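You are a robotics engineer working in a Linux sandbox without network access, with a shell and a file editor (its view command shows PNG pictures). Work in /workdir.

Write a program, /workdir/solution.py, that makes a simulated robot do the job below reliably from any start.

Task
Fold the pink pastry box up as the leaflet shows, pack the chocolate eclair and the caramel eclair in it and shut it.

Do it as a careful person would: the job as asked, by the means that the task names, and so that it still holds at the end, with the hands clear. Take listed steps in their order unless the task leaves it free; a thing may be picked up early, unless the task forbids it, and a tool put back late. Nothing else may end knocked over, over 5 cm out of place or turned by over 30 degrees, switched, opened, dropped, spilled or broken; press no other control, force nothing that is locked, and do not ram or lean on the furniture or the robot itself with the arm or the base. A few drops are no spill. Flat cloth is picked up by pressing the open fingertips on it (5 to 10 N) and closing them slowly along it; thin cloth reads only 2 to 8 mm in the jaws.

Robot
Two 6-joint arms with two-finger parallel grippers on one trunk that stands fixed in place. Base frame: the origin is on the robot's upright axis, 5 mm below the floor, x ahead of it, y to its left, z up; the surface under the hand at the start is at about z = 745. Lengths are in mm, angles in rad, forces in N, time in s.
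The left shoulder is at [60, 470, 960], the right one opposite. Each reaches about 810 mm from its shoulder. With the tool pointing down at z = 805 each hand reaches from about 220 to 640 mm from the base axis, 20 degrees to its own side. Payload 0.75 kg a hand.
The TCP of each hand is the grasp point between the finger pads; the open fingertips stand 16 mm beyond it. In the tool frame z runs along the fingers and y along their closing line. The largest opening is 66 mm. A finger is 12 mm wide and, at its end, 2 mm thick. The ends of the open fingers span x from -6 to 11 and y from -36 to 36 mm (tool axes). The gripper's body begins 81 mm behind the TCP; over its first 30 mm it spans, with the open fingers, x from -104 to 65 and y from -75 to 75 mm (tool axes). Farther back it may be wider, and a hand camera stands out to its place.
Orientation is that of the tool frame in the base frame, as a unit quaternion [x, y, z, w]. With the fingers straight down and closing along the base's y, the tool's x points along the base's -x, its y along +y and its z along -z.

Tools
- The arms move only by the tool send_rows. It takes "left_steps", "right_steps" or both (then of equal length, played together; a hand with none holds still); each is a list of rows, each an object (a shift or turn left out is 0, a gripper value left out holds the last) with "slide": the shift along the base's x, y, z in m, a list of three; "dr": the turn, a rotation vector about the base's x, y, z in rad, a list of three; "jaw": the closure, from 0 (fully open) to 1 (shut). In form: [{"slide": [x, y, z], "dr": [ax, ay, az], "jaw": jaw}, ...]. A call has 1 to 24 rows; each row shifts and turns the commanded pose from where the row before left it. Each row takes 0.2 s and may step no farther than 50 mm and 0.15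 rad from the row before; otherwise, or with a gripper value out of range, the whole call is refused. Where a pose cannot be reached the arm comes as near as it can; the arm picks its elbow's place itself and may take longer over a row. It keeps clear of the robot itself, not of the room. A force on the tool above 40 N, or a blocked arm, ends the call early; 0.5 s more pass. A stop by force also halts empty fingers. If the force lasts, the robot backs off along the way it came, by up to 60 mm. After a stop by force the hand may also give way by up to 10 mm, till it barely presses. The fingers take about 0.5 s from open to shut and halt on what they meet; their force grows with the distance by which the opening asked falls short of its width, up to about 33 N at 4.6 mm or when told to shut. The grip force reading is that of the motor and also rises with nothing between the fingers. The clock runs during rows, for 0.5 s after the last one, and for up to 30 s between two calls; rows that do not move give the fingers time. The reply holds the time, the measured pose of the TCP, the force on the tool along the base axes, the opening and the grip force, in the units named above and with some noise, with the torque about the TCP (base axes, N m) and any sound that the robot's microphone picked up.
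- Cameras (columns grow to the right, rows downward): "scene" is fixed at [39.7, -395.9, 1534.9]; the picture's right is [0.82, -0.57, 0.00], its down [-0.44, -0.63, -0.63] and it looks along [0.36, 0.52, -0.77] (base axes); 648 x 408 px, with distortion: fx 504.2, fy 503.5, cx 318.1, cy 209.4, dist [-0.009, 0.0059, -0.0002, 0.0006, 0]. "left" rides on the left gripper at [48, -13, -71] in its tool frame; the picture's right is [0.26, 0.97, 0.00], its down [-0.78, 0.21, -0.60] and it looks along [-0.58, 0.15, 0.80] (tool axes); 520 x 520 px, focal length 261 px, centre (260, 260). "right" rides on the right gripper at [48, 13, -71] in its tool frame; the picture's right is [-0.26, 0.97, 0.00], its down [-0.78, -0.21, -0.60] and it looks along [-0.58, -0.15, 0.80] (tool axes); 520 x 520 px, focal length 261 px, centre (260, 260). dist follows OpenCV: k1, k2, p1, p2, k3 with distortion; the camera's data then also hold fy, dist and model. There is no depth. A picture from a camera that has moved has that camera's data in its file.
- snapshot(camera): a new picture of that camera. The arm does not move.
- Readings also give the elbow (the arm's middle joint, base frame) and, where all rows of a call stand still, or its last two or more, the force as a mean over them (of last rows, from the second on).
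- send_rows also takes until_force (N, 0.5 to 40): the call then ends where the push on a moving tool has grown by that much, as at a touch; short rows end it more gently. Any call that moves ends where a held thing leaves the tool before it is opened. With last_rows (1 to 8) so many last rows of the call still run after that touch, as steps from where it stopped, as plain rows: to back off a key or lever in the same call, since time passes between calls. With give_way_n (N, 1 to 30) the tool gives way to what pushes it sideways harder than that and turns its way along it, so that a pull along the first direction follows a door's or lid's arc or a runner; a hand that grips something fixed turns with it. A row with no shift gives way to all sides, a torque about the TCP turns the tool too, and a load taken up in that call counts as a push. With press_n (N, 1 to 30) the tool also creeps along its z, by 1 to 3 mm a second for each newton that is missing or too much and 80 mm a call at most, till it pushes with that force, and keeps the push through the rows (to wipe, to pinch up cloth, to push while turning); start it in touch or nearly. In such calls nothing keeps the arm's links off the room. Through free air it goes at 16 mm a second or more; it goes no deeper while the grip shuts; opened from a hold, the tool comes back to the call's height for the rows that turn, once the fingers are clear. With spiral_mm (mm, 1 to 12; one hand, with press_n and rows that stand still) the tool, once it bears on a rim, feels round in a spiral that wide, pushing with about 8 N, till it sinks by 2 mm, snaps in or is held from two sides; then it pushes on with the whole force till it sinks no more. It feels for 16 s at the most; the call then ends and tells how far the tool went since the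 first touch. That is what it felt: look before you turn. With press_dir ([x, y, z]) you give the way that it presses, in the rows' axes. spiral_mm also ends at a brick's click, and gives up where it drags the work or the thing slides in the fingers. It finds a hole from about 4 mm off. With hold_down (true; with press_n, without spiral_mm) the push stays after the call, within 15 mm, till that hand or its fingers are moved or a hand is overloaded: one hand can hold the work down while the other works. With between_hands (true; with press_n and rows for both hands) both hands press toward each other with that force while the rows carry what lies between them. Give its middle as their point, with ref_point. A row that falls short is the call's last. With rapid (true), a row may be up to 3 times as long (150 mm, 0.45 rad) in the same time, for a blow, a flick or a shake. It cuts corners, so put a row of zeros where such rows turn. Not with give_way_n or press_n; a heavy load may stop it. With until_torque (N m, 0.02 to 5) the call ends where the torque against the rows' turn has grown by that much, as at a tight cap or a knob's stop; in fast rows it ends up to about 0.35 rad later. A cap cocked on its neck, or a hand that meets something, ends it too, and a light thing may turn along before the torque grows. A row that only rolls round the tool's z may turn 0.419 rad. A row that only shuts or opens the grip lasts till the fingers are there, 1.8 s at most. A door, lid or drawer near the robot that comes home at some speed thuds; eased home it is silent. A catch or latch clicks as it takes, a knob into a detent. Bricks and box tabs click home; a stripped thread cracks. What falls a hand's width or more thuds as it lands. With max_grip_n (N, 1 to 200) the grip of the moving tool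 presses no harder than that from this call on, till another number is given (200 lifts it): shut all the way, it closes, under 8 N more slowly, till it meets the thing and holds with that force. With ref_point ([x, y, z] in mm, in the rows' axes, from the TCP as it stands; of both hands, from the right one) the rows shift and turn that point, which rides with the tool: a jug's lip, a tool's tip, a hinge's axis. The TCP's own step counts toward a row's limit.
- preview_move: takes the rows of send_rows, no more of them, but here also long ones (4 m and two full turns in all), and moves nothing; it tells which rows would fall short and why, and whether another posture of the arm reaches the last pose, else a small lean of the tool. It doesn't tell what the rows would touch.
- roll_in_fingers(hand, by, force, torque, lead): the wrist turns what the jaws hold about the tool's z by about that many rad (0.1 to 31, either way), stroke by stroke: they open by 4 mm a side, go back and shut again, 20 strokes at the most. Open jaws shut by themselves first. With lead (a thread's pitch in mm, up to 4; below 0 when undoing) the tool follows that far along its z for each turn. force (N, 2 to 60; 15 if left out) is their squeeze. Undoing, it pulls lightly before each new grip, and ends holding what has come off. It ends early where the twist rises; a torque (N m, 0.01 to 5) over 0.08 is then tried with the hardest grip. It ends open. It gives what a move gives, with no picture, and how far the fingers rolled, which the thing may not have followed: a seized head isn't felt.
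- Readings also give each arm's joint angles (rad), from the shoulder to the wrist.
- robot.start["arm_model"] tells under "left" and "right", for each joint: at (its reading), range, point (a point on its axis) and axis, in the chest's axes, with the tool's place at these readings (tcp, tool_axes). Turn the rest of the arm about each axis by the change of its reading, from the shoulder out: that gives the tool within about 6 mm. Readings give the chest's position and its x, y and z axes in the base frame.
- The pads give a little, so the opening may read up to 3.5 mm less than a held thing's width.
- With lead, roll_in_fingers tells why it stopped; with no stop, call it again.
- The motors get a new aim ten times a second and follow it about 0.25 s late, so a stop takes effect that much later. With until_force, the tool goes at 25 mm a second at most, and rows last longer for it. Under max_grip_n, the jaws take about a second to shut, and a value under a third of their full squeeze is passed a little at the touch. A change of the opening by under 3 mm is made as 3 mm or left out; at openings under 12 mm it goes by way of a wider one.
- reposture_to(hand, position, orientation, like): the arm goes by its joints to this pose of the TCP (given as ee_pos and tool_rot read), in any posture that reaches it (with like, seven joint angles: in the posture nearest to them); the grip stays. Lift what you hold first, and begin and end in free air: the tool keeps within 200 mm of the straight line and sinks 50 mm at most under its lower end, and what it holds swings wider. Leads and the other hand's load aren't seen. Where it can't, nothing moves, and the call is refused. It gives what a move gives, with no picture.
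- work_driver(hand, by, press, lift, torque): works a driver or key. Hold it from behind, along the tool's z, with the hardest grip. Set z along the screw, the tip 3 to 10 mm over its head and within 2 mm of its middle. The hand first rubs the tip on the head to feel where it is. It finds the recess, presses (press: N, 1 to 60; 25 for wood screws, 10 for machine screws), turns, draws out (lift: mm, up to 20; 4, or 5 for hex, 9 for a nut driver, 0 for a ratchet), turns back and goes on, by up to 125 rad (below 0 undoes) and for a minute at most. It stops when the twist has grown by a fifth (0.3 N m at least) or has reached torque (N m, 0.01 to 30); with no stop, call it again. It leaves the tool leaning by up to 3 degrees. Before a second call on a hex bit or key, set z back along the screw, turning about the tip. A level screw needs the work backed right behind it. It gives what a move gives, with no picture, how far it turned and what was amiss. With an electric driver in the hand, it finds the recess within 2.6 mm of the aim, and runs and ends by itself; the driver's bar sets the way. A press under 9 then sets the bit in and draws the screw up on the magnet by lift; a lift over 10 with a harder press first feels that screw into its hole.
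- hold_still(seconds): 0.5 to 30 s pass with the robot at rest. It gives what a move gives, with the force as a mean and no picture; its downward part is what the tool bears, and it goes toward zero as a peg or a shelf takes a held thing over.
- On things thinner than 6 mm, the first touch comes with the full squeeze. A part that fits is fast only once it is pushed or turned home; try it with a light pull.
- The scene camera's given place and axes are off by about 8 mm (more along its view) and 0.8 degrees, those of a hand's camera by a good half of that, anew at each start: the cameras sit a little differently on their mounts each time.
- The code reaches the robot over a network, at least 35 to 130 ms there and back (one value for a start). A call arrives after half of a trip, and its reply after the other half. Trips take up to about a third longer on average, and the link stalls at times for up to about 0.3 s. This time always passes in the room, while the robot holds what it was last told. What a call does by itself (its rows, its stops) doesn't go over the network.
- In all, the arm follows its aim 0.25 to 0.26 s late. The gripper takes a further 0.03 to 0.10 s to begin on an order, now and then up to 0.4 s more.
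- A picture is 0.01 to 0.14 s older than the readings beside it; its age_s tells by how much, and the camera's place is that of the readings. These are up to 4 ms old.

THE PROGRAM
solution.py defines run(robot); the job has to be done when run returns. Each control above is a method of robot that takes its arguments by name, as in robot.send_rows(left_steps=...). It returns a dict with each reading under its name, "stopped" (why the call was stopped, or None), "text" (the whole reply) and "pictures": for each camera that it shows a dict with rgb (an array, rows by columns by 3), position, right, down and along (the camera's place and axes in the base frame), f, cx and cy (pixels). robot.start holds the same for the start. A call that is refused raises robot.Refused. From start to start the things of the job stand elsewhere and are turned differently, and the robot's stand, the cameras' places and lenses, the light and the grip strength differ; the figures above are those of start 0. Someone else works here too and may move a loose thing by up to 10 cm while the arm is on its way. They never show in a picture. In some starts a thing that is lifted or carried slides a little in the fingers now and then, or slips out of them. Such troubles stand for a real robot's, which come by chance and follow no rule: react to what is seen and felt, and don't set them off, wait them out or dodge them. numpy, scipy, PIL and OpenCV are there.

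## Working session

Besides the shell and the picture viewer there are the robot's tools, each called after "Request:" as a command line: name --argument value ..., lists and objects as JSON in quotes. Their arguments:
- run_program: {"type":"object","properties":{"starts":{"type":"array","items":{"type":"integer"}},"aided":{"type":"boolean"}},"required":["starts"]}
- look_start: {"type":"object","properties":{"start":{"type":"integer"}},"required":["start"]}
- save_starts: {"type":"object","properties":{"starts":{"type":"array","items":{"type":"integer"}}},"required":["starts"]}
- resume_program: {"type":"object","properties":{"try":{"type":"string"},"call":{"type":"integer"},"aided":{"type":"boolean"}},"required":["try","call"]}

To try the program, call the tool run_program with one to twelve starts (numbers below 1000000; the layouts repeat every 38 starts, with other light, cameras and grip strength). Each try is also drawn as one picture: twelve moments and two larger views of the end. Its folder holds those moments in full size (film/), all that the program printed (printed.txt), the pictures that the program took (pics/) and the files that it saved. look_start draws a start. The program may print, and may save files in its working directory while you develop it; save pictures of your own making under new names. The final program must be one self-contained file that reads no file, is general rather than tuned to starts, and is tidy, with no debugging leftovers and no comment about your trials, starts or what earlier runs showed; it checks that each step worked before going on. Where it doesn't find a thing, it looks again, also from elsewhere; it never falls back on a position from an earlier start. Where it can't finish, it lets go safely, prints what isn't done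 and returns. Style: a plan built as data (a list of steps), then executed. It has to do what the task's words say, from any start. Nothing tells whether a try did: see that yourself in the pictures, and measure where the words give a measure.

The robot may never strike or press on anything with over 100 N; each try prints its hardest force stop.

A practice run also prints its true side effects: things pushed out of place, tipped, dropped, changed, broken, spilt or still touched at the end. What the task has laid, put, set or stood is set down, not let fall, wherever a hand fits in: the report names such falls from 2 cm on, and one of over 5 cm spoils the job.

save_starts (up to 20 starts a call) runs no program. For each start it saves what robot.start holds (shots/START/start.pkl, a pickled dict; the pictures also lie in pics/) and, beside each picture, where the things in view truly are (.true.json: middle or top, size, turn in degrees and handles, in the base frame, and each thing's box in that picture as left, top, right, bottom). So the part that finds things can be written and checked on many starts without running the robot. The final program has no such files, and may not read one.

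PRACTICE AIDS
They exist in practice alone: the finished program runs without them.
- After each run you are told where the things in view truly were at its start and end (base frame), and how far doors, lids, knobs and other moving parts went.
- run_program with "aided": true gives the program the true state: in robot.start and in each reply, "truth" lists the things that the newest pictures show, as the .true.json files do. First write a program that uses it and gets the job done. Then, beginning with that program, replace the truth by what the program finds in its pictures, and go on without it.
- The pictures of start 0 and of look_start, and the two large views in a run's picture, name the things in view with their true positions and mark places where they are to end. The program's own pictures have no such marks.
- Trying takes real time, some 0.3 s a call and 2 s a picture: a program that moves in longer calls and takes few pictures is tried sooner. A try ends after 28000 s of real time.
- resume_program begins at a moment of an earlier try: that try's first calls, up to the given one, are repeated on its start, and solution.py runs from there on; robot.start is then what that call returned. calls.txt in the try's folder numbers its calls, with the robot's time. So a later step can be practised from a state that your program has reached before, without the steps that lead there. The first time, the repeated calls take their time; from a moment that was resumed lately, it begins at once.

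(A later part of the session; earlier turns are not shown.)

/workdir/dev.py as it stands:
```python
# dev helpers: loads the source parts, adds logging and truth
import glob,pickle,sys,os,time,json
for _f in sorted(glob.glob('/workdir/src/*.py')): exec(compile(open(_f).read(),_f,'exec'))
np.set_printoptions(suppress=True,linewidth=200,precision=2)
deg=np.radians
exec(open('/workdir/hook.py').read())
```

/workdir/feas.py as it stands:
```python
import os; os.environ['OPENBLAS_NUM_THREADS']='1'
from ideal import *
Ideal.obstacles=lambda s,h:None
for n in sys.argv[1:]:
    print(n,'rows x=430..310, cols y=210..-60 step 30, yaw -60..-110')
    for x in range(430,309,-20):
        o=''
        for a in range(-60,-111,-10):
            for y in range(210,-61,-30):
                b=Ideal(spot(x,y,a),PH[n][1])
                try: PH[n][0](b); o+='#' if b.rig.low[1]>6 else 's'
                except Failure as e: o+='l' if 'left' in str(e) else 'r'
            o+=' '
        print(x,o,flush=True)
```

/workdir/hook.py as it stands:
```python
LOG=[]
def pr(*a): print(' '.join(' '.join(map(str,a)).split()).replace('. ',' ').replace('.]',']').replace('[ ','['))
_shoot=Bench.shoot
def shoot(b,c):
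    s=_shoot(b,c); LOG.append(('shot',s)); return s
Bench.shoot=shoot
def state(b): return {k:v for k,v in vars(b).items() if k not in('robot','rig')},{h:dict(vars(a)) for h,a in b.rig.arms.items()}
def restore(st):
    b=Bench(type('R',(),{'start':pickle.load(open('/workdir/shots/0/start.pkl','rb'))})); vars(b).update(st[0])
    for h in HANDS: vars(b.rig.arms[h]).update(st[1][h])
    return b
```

```bash
cd /workdir && pgrep -af feas.py; cat f1.txt | tail -60; wc -l src/*.py hook.py dev.py ideal.py
```

```text
walls rows x=430..310, cols y=210..-60 step 30, yaw -60..-110
430 rrrrrrr##l rrr####### rr######## r######### r########l rlllllllll 
410 rrrrrsssss rrr####### rr######## r######### r######### r####lllll 
390 rrrrsslsss rrssssssss r######### r######### r######### rrssssslll 
  233 src/a_kin.py
   57 src/b_shape.py
   57 src/b_tbox.py
  216 src/c_rig.py
  233 src/d_see.py
  109 src/e_things.py
  210 src/f_bench.py
  168 src/g_hands.py
  180 src/h_arrange.py
  313 src/i_fold.py
   63 src/j_pack.py
   56 src/k_plan.py
   11 hook.py
    6 dev.py
   47 ideal.py
 1959 total
```

```bash
cd /workdir && cat src/a_kin.py src/b_shape.py src/b_tbox.py
```

```text
"""Fold the pastry box, pack both eclairs and shut it. Lengths are in mm, angles in rad unless named otherwise."""
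import heapq
import re
from collections import namedtuple

import cv2
import numpy as np
from scipy.ndimage import distance_transform_edt, grey_erosion, map_coordinates
from scipy.optimize import least_squares
from scipy.spatial import ConvexHull
from scipy.spatial.transform import Rotation

# ---------------------------------------------------------------- geometry

HANDS = LEFT, RIGHT = "left", "right"
SIDE = {"left": 1, "right": -1}
OTHER = {"left": "right", "right": "left"}


def vec(*values):
    return np.array(values, float)


def unit(v):
    v = np.asarray(v, float)
    return v / np.linalg.norm(v, axis=-1, keepdims=True)


def rot(v):
    return cv2.Rodrigues(np.asarray(v, float))[0]


def rotvec(R):
    return Rotation.from_matrix(R).as_rotvec()


def rot_y(a):
    return rot((0, a, 0))


def rot_z(a):
    return rot((0, 0, a))


def pose(p=(0, 0, 0), R=np.eye(3)):
    T = np.eye(4)
    T[:3, :3], T[:3, 3] = R, p
    return T


def nudge(x):
    return pose(x[:3], rot(x[3:6]))


def inv(T):
    return pose(-T[:3, :3].T @ T[:3, 3], T[:3, :3].T)


def apply(T, points):
    return np.asarray(points, float) @ T[:3, :3].T + T[:3, 3]


def difference(A, B):
    """Shift and turn that lead from pose B to pose A."""
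    return np.r_[A[:3, 3] - B[:3, 3], rotvec(A[:3, :3] @ B[:3, :3].T)]


def blend(A, B, t):
    d = difference(B, A) * t
    return pose(A[:3, 3] + d[:3], rot(d[3:]) @ A[:3, :3])


def slid(place, x, y, turn):
    return pose(place[:3, 3] + (x, y, 0), rot_z(turn) @ place[:3, :3])


def yaw_of(T):
    return np.arctan2(T[1, 0], T[0, 0])


def wrap(a):
    return (a + np.pi) % (2 * np.pi) - np.pi


def axes_from(z, x):
    z = unit(z)
    x = unit(np.asarray(x, float) - z * np.dot(x, z))
    return np.column_stack([x, np.cross(z, x), z])


def cos(degrees):
    return np.cos(np.radians(degrees))


def sin(degrees):
    return np.sin(np.radians(degrees))


def tool(heading, tilt, camera_side):
    """Tool axes with the fingers tilted from straight down toward a heading, both in degrees."""
    return axes_from((cos(heading) * sin(tilt), sin(heading) * sin(tilt), -cos(tilt)), camera_side)


def rolled_tool(heading, tilt, roll):
    """The same with the camera rolled away from the underside by so many degrees."""
    return tool(heading, tilt, (-cos(heading), -sin(heading), -0.3)) @ rot_z(np.radians(roll))


# ---------------------------------------------------------------- arms

JOINT_LOW = vec(-3.054, -1.815, 0.035, -3.054, -1.832, -3.054)
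JOINT_HIGH = vec(3.054, 1.2217, 3.106, 3.054, 2.199, 3.054)
UPPER_ARM, ELBOW_CRANK, FOREARM, WRIST_TO_TCP = 305.85, 0.19595, 300.0, 199.7
STRAIGHTEST = 0.4
SOFTNESS = vec(7, 4.2, 2.7, 12, 6, 20) / 1000
SAG = vec(0, 3.25, 1.8, 10, 8, 0) / 1000
FRICTION = vec(2.7, 10, 2.5, 2.5, 4, 3) / 1000
LOAD_FRICTION = vec(0, 1.25, 1.7, 0, 0, 0) / 1000
TIP = pose((3.2, 0, 16.3))
OPEN = 66.0


def shoulder(hand):
    return vec(60, 470 * SIDE[hand], 960)


def heading_to(hand, point):
    return np.degrees(np.arctan2(*(point - shoulder(hand))[1::-1]))


def links(hand, q):
    """Elbow, wrist and TCP pose of the nominal arm."""
    m = -SIDE[hand]
    waist = rot_z(m * q[0])
    elbow = shoulder(hand) + waist @ rot_y(q[1] + ELBOW_CRANK)[:, 2] * UPPER_ARM
    fore = waist @ rot_y(q[1] + q[2])
    wrist = elbow + fore[:, 2] * FOREARM
    R = fore @ rot_z(m * q[3]) @ rot_y(q[4]) @ rot_z(m * q[5])
    return elbow, wrist, pose(wrist + R[:, 2] * WRIST_TO_TCP, R)


def forward(hand, q):
    return links(hand, q)[2]


def inverse(hand, T):
    """Joint angles of the nominal arm for a TCP pose, or None beyond its reach."""
    m = -SIDE[hand]
    w = T[:3, 3] - T[:3, 2] * WRIST_TO_TCP - shoulder(hand)
    d = np.linalg.norm(w)
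    if d >= UPPER_ARM + FOREARM:
        return None
    azimuth = np.arctan2(w[1], w[0])
    lean = np.arctan2(np.hypot(w[0], w[1]), w[2]) - np.arccos((UPPER_ARM**2 + d * d - FOREARM**2) / (2 * UPPER_ARM * d))
    bend = np.arccos((d * d - UPPER_ARM**2 - FOREARM**2) / (2 * UPPER_ARM * FOREARM))
    M = (rot_z(azimuth) @ rot_y(lean + bend)).T @ T[:3, :3]
    return vec(m * azimuth, lean - ELBOW_CRANK, bend + ELBOW_CRANK, m * np.arctan2(M[1, 2], M[0, 2]),
               np.arccos(np.clip(M[2, 2], -1, 1)), m * np.arctan2(M[2, 1], -M[2, 0]))


def joint_lines(hand, q):
    """A point on each joint's axis, and the axis."""
    m = -SIDE[hand]
    elbow, wrist, T = links(hand, q)
    waist = rot_z(m * q[0])
    fore = waist @ rot_y(q[1] + q[2])
    points = np.array([shoulder(hand), shoulder(hand), elbow, wrist, wrist, wrist])
    return points, np.array([(0, 0, m), waist[:, 1], waist[:, 1], m * fore[:, 2],
                             (fore @ rot_z(m * q[3]))[:, 1], m * T[:3, 2]])


def weight_torques(hand, q):
    """Rough torques (N m) that the arm's own weight puts on its joints."""
    elbow, wrist, T = links(hand, q)
    points, axes = joint_lines(hand, q)
    torques = np.zeros(6)
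    for newtons, centre, joints in ((7.8, 0.3 * points[0] + 0.7 * elbow, 2), (7.4, 0.45 * elbow + 0.55 * wrist, 3),
                                    (7.4, wrist + T[:3, :3] @ (-12, 0, 75), 6)):
        torques[:joints] += (np.cross(centre - points, (0, 0, -newtons)) * axes).sum(1)[:joints] / 1000
    return torques


def jacobian(hand, q):
    """Shift and turn of the fingertips for each joint's turn."""
    points, axes = joint_lines(hand, q)
    return np.hstack([np.cross(axes, (forward(hand, q) @ TIP)[:3, 3] - points), axes]).T


def nominal_mount(hand):
    s = SIDE[hand]
    return pose((49.3, -12 * s, -71.2), axes_from((-0.577, 0.1525 * s, 0.802), (0.256 * s, 0.967, 0)))


class Arm:
    """One arm's calibration: it relates joint readings to where the fingertips truly are."""

    def __init__(self, hand):
        self.hand = hand
        self.offsets = np.zeros(6)
        self.base = np.eye(4)
        self.mount = nominal_mount(hand)

    def tip(self, q):
        return self.base @ forward(self.hand, q + self.offsets) @ TIP

    def camera(self, q):
        return self.base @ forward(self.hand, q + self.offsets) @ self.mount

    def postures(self, tip, margin=0.04):
        """All joint readings that put the fingertips at a pose."""
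        q = inverse(self.hand, inv(self.base) @ tip @ inv(TIP))
        if q is None or q[2] < STRAIGHTEST:
            return []
        both = [q - self.offsets, np.r_[q[:3], wrap(q[3] + np.pi), -q[4], wrap(q[5] + np.pi)] - self.offsets]
        return [q for q in both if (q > JOINT_LOW + margin).all() and (q < JOINT_HIGH - margin).all()]

    def follow(self, tip, last):
        """Joint readings close to the last ones for a pose. At limits and at a straight wrist the turn gives way."""
        target = inv(self.base) @ tip
        weights = vec(10, 10, 10, 50, 50, 50)
        steady = vec(0.1, 0.1, 0.1, 5, 0.1, 0.1)
        low, high = np.maximum(JOINT_LOW + 0.04, (-9, -9, STRAIGHTEST, -9, -9, -9)), JOINT_HIGH - 0.04
        q = last.copy()
        for _ in range(12):
            J = jacobian(self.hand, q + self.offsets) * weights[:, None]
            miss = difference(target, forward(self.hand, q + self.offsets) @ TIP)
            over = q - np.clip(q, low, high)
            wall = 1e6 * (over != 0)
            step = np.linalg.solve(J.T @ J + np.diag(steady**2 + wall), J.T @ (miss * weights) - steady**2 * (q - last) - wall * over)
            q += step / max(1, np.abs(step).max() / 0.25)
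            if np.abs(step).max() < 1e-3:
                break
        return q, difference(tip, self.tip(q))


# ---------------------------------------------------------------- clearances

def block(*values):
    """Every combination of one value from each list."""
    return np.stack(np.meshgrid(*values, indexing="ij"), -1).reshape(-1, len(values)).astype(float)


class Solid:
    """A convex part, given as its faces' planes and as points along its edges."""

    def __init__(self, corners, step=9.0):
        hull = ConvexHull(corners)
        self.corners = corners
        self.planes = np.unique(hull.equations.round(4), axis=0)
        edges = {tuple(sorted((face[i - 1], face[i]))) for face in hull.simplices for i in range(3)}
        self.points = np.unique(np.vstack([
            np.linspace(corners[a], corners[b], 2 + int(np.linalg.norm(corners[a] - corners[b]) / step)) for a, b in edges]), axis=0)

    def distance(self, points):
        return (points @ self.planes[:, :3].T + self.planes[:, 3]).max(-1)


FINGER = np.vstack([block((-5, 5), (0, 2), (0,)), block((-23, 15), (5, 22), (-50,)),
                    block((-30, 27), (6, 26), (-65,)), block((-22, 18), (6, 26), (-92,))])
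FINGERS = {side: Solid(FINGER * (1, side, 1), 5.0) for side in (-1, 1)}
HAND_BODY = {hand: [Solid(block(*extent), 14.0) for extent in (
    ((-20, 20), (-76, 76), (-120, -92)), ((18, 63), (-12 * SIDE[hand] - 13, -12 * SIDE[hand] + 13), (-113, -87)),
    ((-117, -58), (-31, 31), (-155, -107)), ((-60, 20), (-22, 22), (-160, -105)), ((-32, 32), (-32, 32), (-240, -150)))]
    for hand in HANDS}
LIMBS = [Solid(block((-90, 45), (-50, 50), (-60, 340)), 40), Solid(block((-36, 36), (-36, 36), (0, 300)), 40)]
STAND = Solid(block((-250, 175), (-605, 605), (795, 837)), 60)


def hand_parts(hand, T, gap):
    """The fingers and then the body of a hand, each with its pose."""
    return ([(FINGERS[side], T @ pose((0, side * gap / 2, 0))) for side in (-1, 1)]
            + [(solid, T) for solid in HAND_BODY[hand]])


def limb_parts(hand, q):
    elbow, wrist, _ = links(hand, q)
    return [(solid, pose(a, axes_from(b - a, wrist - shoulder(hand))))
            for solid, a, b in zip(LIMBS, (shoulder(hand), elbow), (elbow, wrist))]


def points_of(parts):
    return np.vstack([apply(T, solid.points) for solid, T in parts])


def distance_to(parts, points):
    return np.min([solid.distance(apply(inv(T), points)) for solid, T in parts], axis=0)


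def hands_apart(a, b):
    return min(distance_to(a, points_of(b)).min(), distance_to(b, points_of(a)).min())


# ---------------------------------------------------------------- the box
# Box frame: the origin is under the floor's middle, x runs to the right, y toward the lid and z up.

CARD = 3.0


class Panel:
    """A convex piece of the blank, given as it lies flat, and the crease that joins it to its parent."""

    def __init__(self, parent, crease, outline):
        self.parent = parent
        self.outline = np.array(outline, float)
        self.pivot = vec(*crease, CARD / 2)
        self.axis = np.cross(unit((*crease, 0)), (0, 0, 1)) if parent else None
        self.solid = Solid(np.vstack([np.c_[self.outline, np.full(len(outline), z)] for z in (0, CARD)]))
        low, high = self.outline.min(0), self.outline.max(0)
        grid = block(np.arange(low[0] + 4, high[0], 9), np.arange(low[1] + 4, high[1], 9), (CARD / 2,))
        rim = np.vstack([np.linspace(a, b, 2 + int(np.linalg.norm(a - b) / 5)) for a, b in zip(self.outline, np.roll(self.outline, 1, 0))])
        self.points = np.vstack([grid[self.solid.distance(grid) < 0], np.c_[rim, np.full(len(rim), CARD / 2)]])


def mirrored(half):
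    return half + [(-x, y) for x, y in reversed(half)]


PANELS = {
    "floor": Panel(None, (0, 0), mirrored([(83.2, -51.5), (83.2, 51.5)])),
    "front": Panel("floor", (0, -51.5), mirrored([(80, -106.5), (80, -51.5)])),
    "back": Panel("floor", (0, 51.5), mirrored([(80, 51.5), (80, 106.5)])),
    "lid": Panel("back", (0, 106.5), mirrored([(71.9, 106.5), (71.9, 206.1)])),
    "flap": Panel("lid", (0, 206.1), mirrored([(67.3, 206.1), (67.2, 233.7), (65.4, 241.4), (60.8, 248), (54.5, 252.4), (46.5, 254.5)])),
}
PANELS.update({
    f"{hand} {name}": Panel(parent.format(hand), vec(-SIDE[hand] * crease, 0), np.array(outline) * (-SIDE[hand], 1))
    for hand in HANDS for name, parent, crease, outline in (
        ("front ear", "front", 80, [(80, -104.5), (102, -103.1), (127.3, -88.7), (127.3, -58.9), (122.4, -54.6), (80, -55)]),
        ("back ear", "back", 80, [(80, 55), (122.4, 54.6), (127.3, 58.9), (127.3, 88.7), (102, 103.1), (80, 104.5)]),
        ("outer", "floor", 83.2, [(83.2, -53), (138.3, -53), (138.3, 53), (83.2, 53)]),
        ("top", "{} outer", 138.3, [(138.3, -49), (145.1, -48.7), (145.1, 48.7), (138.3, 49)]),
        ("inner", "{} top", 145.1, [(145.1, -48.7), (198.1, -46), (198.1, 46), (145.1, 48.7)]),
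        ("wing", "lid", 71.9, [(71.9, 108.8), (83.6, 112.1), (94.1, 119), (106.5, 132.7), (117.8, 151.3), (117.7, 183.4), (71.9, 199.5)]))})


def folded(angles):
    """Each panel's pose in the box frame, for crease angles in degrees."""
    frames = {"floor": np.eye(4)}
    for name, panel in PANELS.items():
        if panel.parent:
            R = rot(panel.axis * np.radians(angles.get(name, 0)))
            frames[name] = frames[panel.parent] @ pose(panel.pivot - R @ panel.pivot, R)
    return frames


def box_points(place, angles):
    return np.vstack([apply(place @ T, PANELS[name].points) for name, T in folded(angles).items()])
```

```bash
cd /workdir && cat src/c_rig.py
```

```text
# ---------------------------------------------------------------- motion

LEVERS = vec(500, 500, 450, 200, 220, 120)
WEIGHTS = vec(1, 1, 1, 100, 100, 100)
GIVE = 0.3
DETOURS = vec((0, 0, 50), (0, 0, 120), (0, 70, 20), (-40, 70, 90), (-40, 150, 60), (0, 120, 200))


class Failure(Exception):
    """A step could not be done."""


Key = namedtuple("Key", "T gap force", defaults=(None, (0, 0, 0)))
Key.__doc__ = "A fingertip pose, the opening there (None: as before) and the force that the hand exerts."


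class Rig:
    """Moves the fingertips of both hands along true poses, making up for the joints' friction."""

    def __init__(self, robot):
        self.robot = robot
        self.reply = robot.start
        self.arms = {hand: Arm(hand) for hand in HANDS}
        self.aim = {hand: self.joints(hand) for hand in HANDS}
        self.command = {hand: forward(hand, self.aim[hand]) for hand in HANDS}
        self.drag = {hand: np.zeros(6) for hand in HANDS}
        self.force = {hand: np.zeros(3) for hand in HANDS}
        self.opening = {hand: OPEN for hand in HANDS}
        self.adrift = set(HANDS)
        self.sounds = []

    def note(self, reply):
        self.reply = reply
        self.sounds += [str(value) for key, value in reply.items() if "sound" in key or "heard" in key]

    def joints(self, hand):
        listed = np.delete(self.reply[hand + "_joint angles"], 2)
        read = pose(self.reply[hand + "_ee_pos"], Rotation.from_quat(self.reply[hand + "_tool_rot"]).as_matrix())
        points, axes = joint_lines(hand, listed)
        J = np.hstack([np.cross(axes, read[:3, 3] - points), axes]).T * WEIGHTS[:, None]
        miss = difference(read, forward(hand, listed)) * WEIGHTS
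        return listed + np.linalg.solve(J.T @ J + 900 * np.eye(6), J.T @ miss)

    def tip(self, hand):
        return self.arms[hand].tip(self.joints(hand))

    def goal(self, hand):
        return self.arms[hand].tip(self.aim[hand])

    def gap(self, hand):
        return self.reply[hand + "_finger_gap"]

    def resting_command(self, hand):
        q = self.joints(hand)
        return forward(hand, q - 0.75 * SAG * weight_torques(hand, q))

    def anchor(self, hand):
        """Gives the arm an absolute command, so that the rows that follow start from a known pose."""
        q, T = self.joints(hand), self.resting_command(hand)
        self.note(self.robot.reposture_to(hand=hand, position=T[:3, 3].tolist(), like=np.insert(q, 2, 0).tolist(),
                                          orientation=Rotation.from_matrix(T[:3, :3]).as_quat().tolist()))
        self.aim[hand], self.command[hand], self.drag[hand] = q, T, np.zeros(6)
        self.adrift.discard(hand)

    def row(self, hand, q, gap, force):
        J = jacobian(hand, q) * WEIGHTS[:, None]
        loaded = q + SOFTNESS * (force @ J[:3]) / 1000
        change = q - self.aim[hand] + np.linalg.solve(J.T @ J + 25 * np.eye(6), GIVE * (force - self.force[hand]) @ J[:3])
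        if self.force[hand][2] == force[2] < -5 and np.abs(q - self.aim[hand]).max() < 1e-4:
            change[1] = 0
        self.drag[hand], self.force[hand] = np.clip(self.drag[hand] + change / 0.001, -1, 1), force
        weight = weight_torques(hand, q)
        T = forward(hand, loaded + (FRICTION + LOAD_FRICTION * np.abs(weight)) * self.drag[hand] - SAG * weight)
        step = difference(T, self.command[hand])
        step /= max(1, np.linalg.norm(step[:3]) / 49, np.linalg.norm(step[3:]) / 0.148)
        old = self.command[hand]
        self.aim[hand], self.command[hand] = q, pose(old[:3, 3] + step[:3], rot(step[3:]) @ old[:3, :3])
        self.opening[hand] = gap
        return {"slide": (step[:3] / 1000).tolist(), "dr": step[3:].tolist(), "jaw": float(np.clip(1 - gap / OPEN, 0, 1))}

    def play(self, paths):
        """Plays one (joints, opening, force) a row for each hand; a hand without a path holds still."""
        count = max(len(path) for path in paths.values())
        paths = {hand: paths.get(hand) or [(self.aim[hand], self.opening[hand], self.force[hand])] * count for hand in HANDS}
        first = 0
        while first < count:
            self.note(self.robot.send_rows(**{hand + "_steps": [self.row(hand, *state) for state in path[first:first + 24]]
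                                              for hand, path in paths.items()}))
            first += self.rows_done()

    def rows_done(self):
        """How many rows of the last call count as played. Card that slips out of the jaws doesn't end a move."""
        why = self.reply["stopped"]
        if why:
            self.command = {hand: self.resting_command(hand) for hand in HANDS}
            self.adrift = set(HANDS)
            row = re.search(r"row (\d+)", why)
            if "left the tool" in why and row:
                return max(1, int(row.group(1)))
            self.aim = {hand: self.joints(hand) for hand in HANDS}
            raise Failure(why)
        if any("out of reach" in key for key in self.reply):
            raise Failure("a move fell short")
        return 24

    def trace(self, tracks, speed=60, rows=1):
        """Moves each hand along straight lines through its keys, at a speed in mm a second. The hands keep in step."""
        tracks = {hand: [Key(self.goal(hand), self.opening[hand], self.force[hand]), *keys] for hand, keys in tracks.items()}
        turn, lengths = min(0.12, 0.04 + speed / 1000), []
        for keys in tracks.values():
            lengths.append([0])
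            for i, (T, gap, force) in enumerate(keys[1:]):
                last, step = keys[i], difference(T, keys[i].T)
                keys[i + 1] = Key(T, last.gap if gap is None else gap, vec(*force))
                lengths[-1].append(max(np.linalg.norm(step[:3]) / (0.2 * speed), np.linalg.norm(step[3:]) / turn,
                                       abs(keys[i + 1].gap - last.gap) / 9, np.linalg.norm(force - last.force) / 5, 1e-3))
        marks = np.cumsum(np.max(lengths, 0))
        moments = np.interp(np.linspace(0, marks[-1], max(rows, int(np.ceil(marks[-1]))) + 1)[1:], marks, range(len(marks)))
        paths = {hand: [(self.aim[hand],)] for hand in tracks}
        for moment in moments:
            states, i = {}, min(int(moment), len(marks) - 2)
            for hand, keys in tracks.items():
                a, b, t, last = keys[i], keys[i + 1], moment - i, paths[hand][-1][0]
                q, miss = self.arms[hand].follow(blend(a.T, b.T, t), last)
                if np.linalg.norm(miss[:3]) > 2 or np.linalg.norm(miss[3:]) > 0.3:
                    raise Failure(f"the {hand} hand cannot reach {b.T[:3, 3].round()}")
                states[hand] = last, q, a.gap + (b.gap - a.gap) * t, a.force + (b.force - a.force) * t
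            pieces = 1 + int(max(np.abs(q - last).max() for last, q, _, _ in states.values()) / 0.25)
            for hand, (last, q, gap, force) in states.items():
                paths[hand] += [(between, gap, force) for between in np.linspace(last, q, pieces + 1)[1:]]
        self.play({hand: path[1:] for hand, path in paths.items()})

    def swing(self, hand, postures, gap):
        """Moves an arm by its joints through the given joint vectors."""
        path = [self.aim[hand]]
        for q in postures:
            poses = [forward(hand, p) for p in np.linspace(path[-1], q, 13)]
            steps = np.array([difference(b, a) for a, b in zip(poses, poses[1:])]) * 12
            count = max(1, np.linalg.norm(steps[:, :3], axis=1).max() / 30, np.linalg.norm(steps[:, 3:], axis=1).max() / 0.135,
                        np.abs(q - path[-1]).max() / 0.2)
            path += [*np.linspace(path[-1], q, int(np.ceil(count)) + 1)[1:], q]
        self.play({hand: [(q, gap, np.zeros(3)) for q in path[1:]]})

    def wait(self, seconds):
        self.play({LEFT: [(self.aim[LEFT], self.opening[LEFT], self.force[LEFT])] * round(seconds / 0.2)})

    def grip(self, hand, gap, newtons):
        """Sets one hand's opening, and the most that its fingers may squeeze from now on."""
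        self.opening[hand] = gap
        self.note(self.robot.send_rows(**{hand + "_steps": [{"jaw": float(1 - gap / OPEN)}]}, max_grip_n=newtons))
        self.rows_done()

    def lag(self, hand):
        return np.linalg.norm(difference(self.tip(hand), self.goal(hand))[:3])

    def posture(self, hand, tip, later=()):
        """The joint readings for a pose from which the later poses can be followed best."""
        arm = self.arms[hand]

        def strain(q):
            cost = 0.05 * (q[3]**2 + 0.5 * q[5]**2 + np.abs(q - self.aim[hand]).max())
            for a, b in zip([tip, *later], later):
                steps = 1 + int(np.abs(difference(b, a) * WEIGHTS).max() / 20)
                for t in np.linspace(0, 1, steps + 1)[1:]:
                    last, (q, miss) = q, arm.follow(blend(a, b, t), q)
                    cost += ((q - last)**2).sum() + np.linalg.norm(miss * WEIGHTS) / 10
            return cost

        ends = arm.postures(tip)
        if not ends:
            raise Failure(f"the {hand} hand cannot reach {tip[:3, 3].round()}")
        return min(ends, key=strain)

    def clearance(self, hand, q, gap, obstacles, table):
        """How far a hand and its forearm stay from obstacle points, from the table and from the robot's stand."""
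        parts = hand_parts(hand, self.arms[hand].tip(q), gap)
        own = points_of(parts)
        elbow, wrist, _ = links(hand, q)
        along = np.clip((obstacles - elbow) @ (wrist - elbow) / FOREARM**2, 0, 1)
        forearm = np.linalg.norm(obstacles - elbow - along[:, None] * (wrist - elbow), axis=1).min() - 35
        return min(distance_to(parts, obstacles).min(), forearm, STAND.distance(own).min(), own[:, 2].min() - table)

    def travel(self, hand, end, gap, obstacles, table):
        """Takes an arm to a posture by the shortest clear way through a few raised or withdrawn ones."""
        if hand in self.adrift:
            self.anchor(hand)
        arm, start = self.arms[hand], self.aim[hand]
        widest = max(gap, self.gap(hand))
        tight = [(arm.tip(q)[:3, 3], self.clearance(hand, q, widest, obstacles, table)) for q in (start, end)]

        def free(a, b):
            for q in np.linspace(a, b, 3 + int(np.abs((b - a) * LEVERS).max() / 12))[1:]:
                needed = min(15, *(room - 1.5 + 0.1 * np.linalg.norm(arm.tip(q)[:3, 3] - p) for p, room in tight))
                if self.clearance(hand, q, widest, obstacles, table) < needed:
                    return False
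            return True

        nodes = [start, end]
        for q in np.linspace(start, end, 3):
            T = arm.tip(q)
            for shift in [-50 * T[:3, 2], *(DETOURS * (1, SIDE[hand], 1))]:
                nodes.append(np.clip(arm.follow(pose(shift) @ T, q)[0], JOINT_LOW + 0.04, JOINT_HIGH - 0.04))
        apart = np.linalg.norm((np.array(nodes)[:, None] - nodes) * LEVERS, axis=2) + 30
        routes, reached = [(0, 0, [0])], set()
        while routes:
            _, length, route = heapq.heappop(routes)
            if route[-1] in reached or len(route) > 1 and not free(nodes[route[-2]], nodes[route[-1]]):
                continue
            if route[-1] == 1:
                return self.swing(hand, [nodes[i] for i in route[1:]], gap)
            reached.add(route[-1])
            for i in set(range(len(nodes))) - reached:
                heapq.heappush(routes, (length + apart[route[-1], i] + apart[i, 1], length + apart[route[-1], i], route + [i]))
        raise Failure(f"the {hand} hand finds no clear way to {arm.tip(end)[:3, 3].round()}")
```

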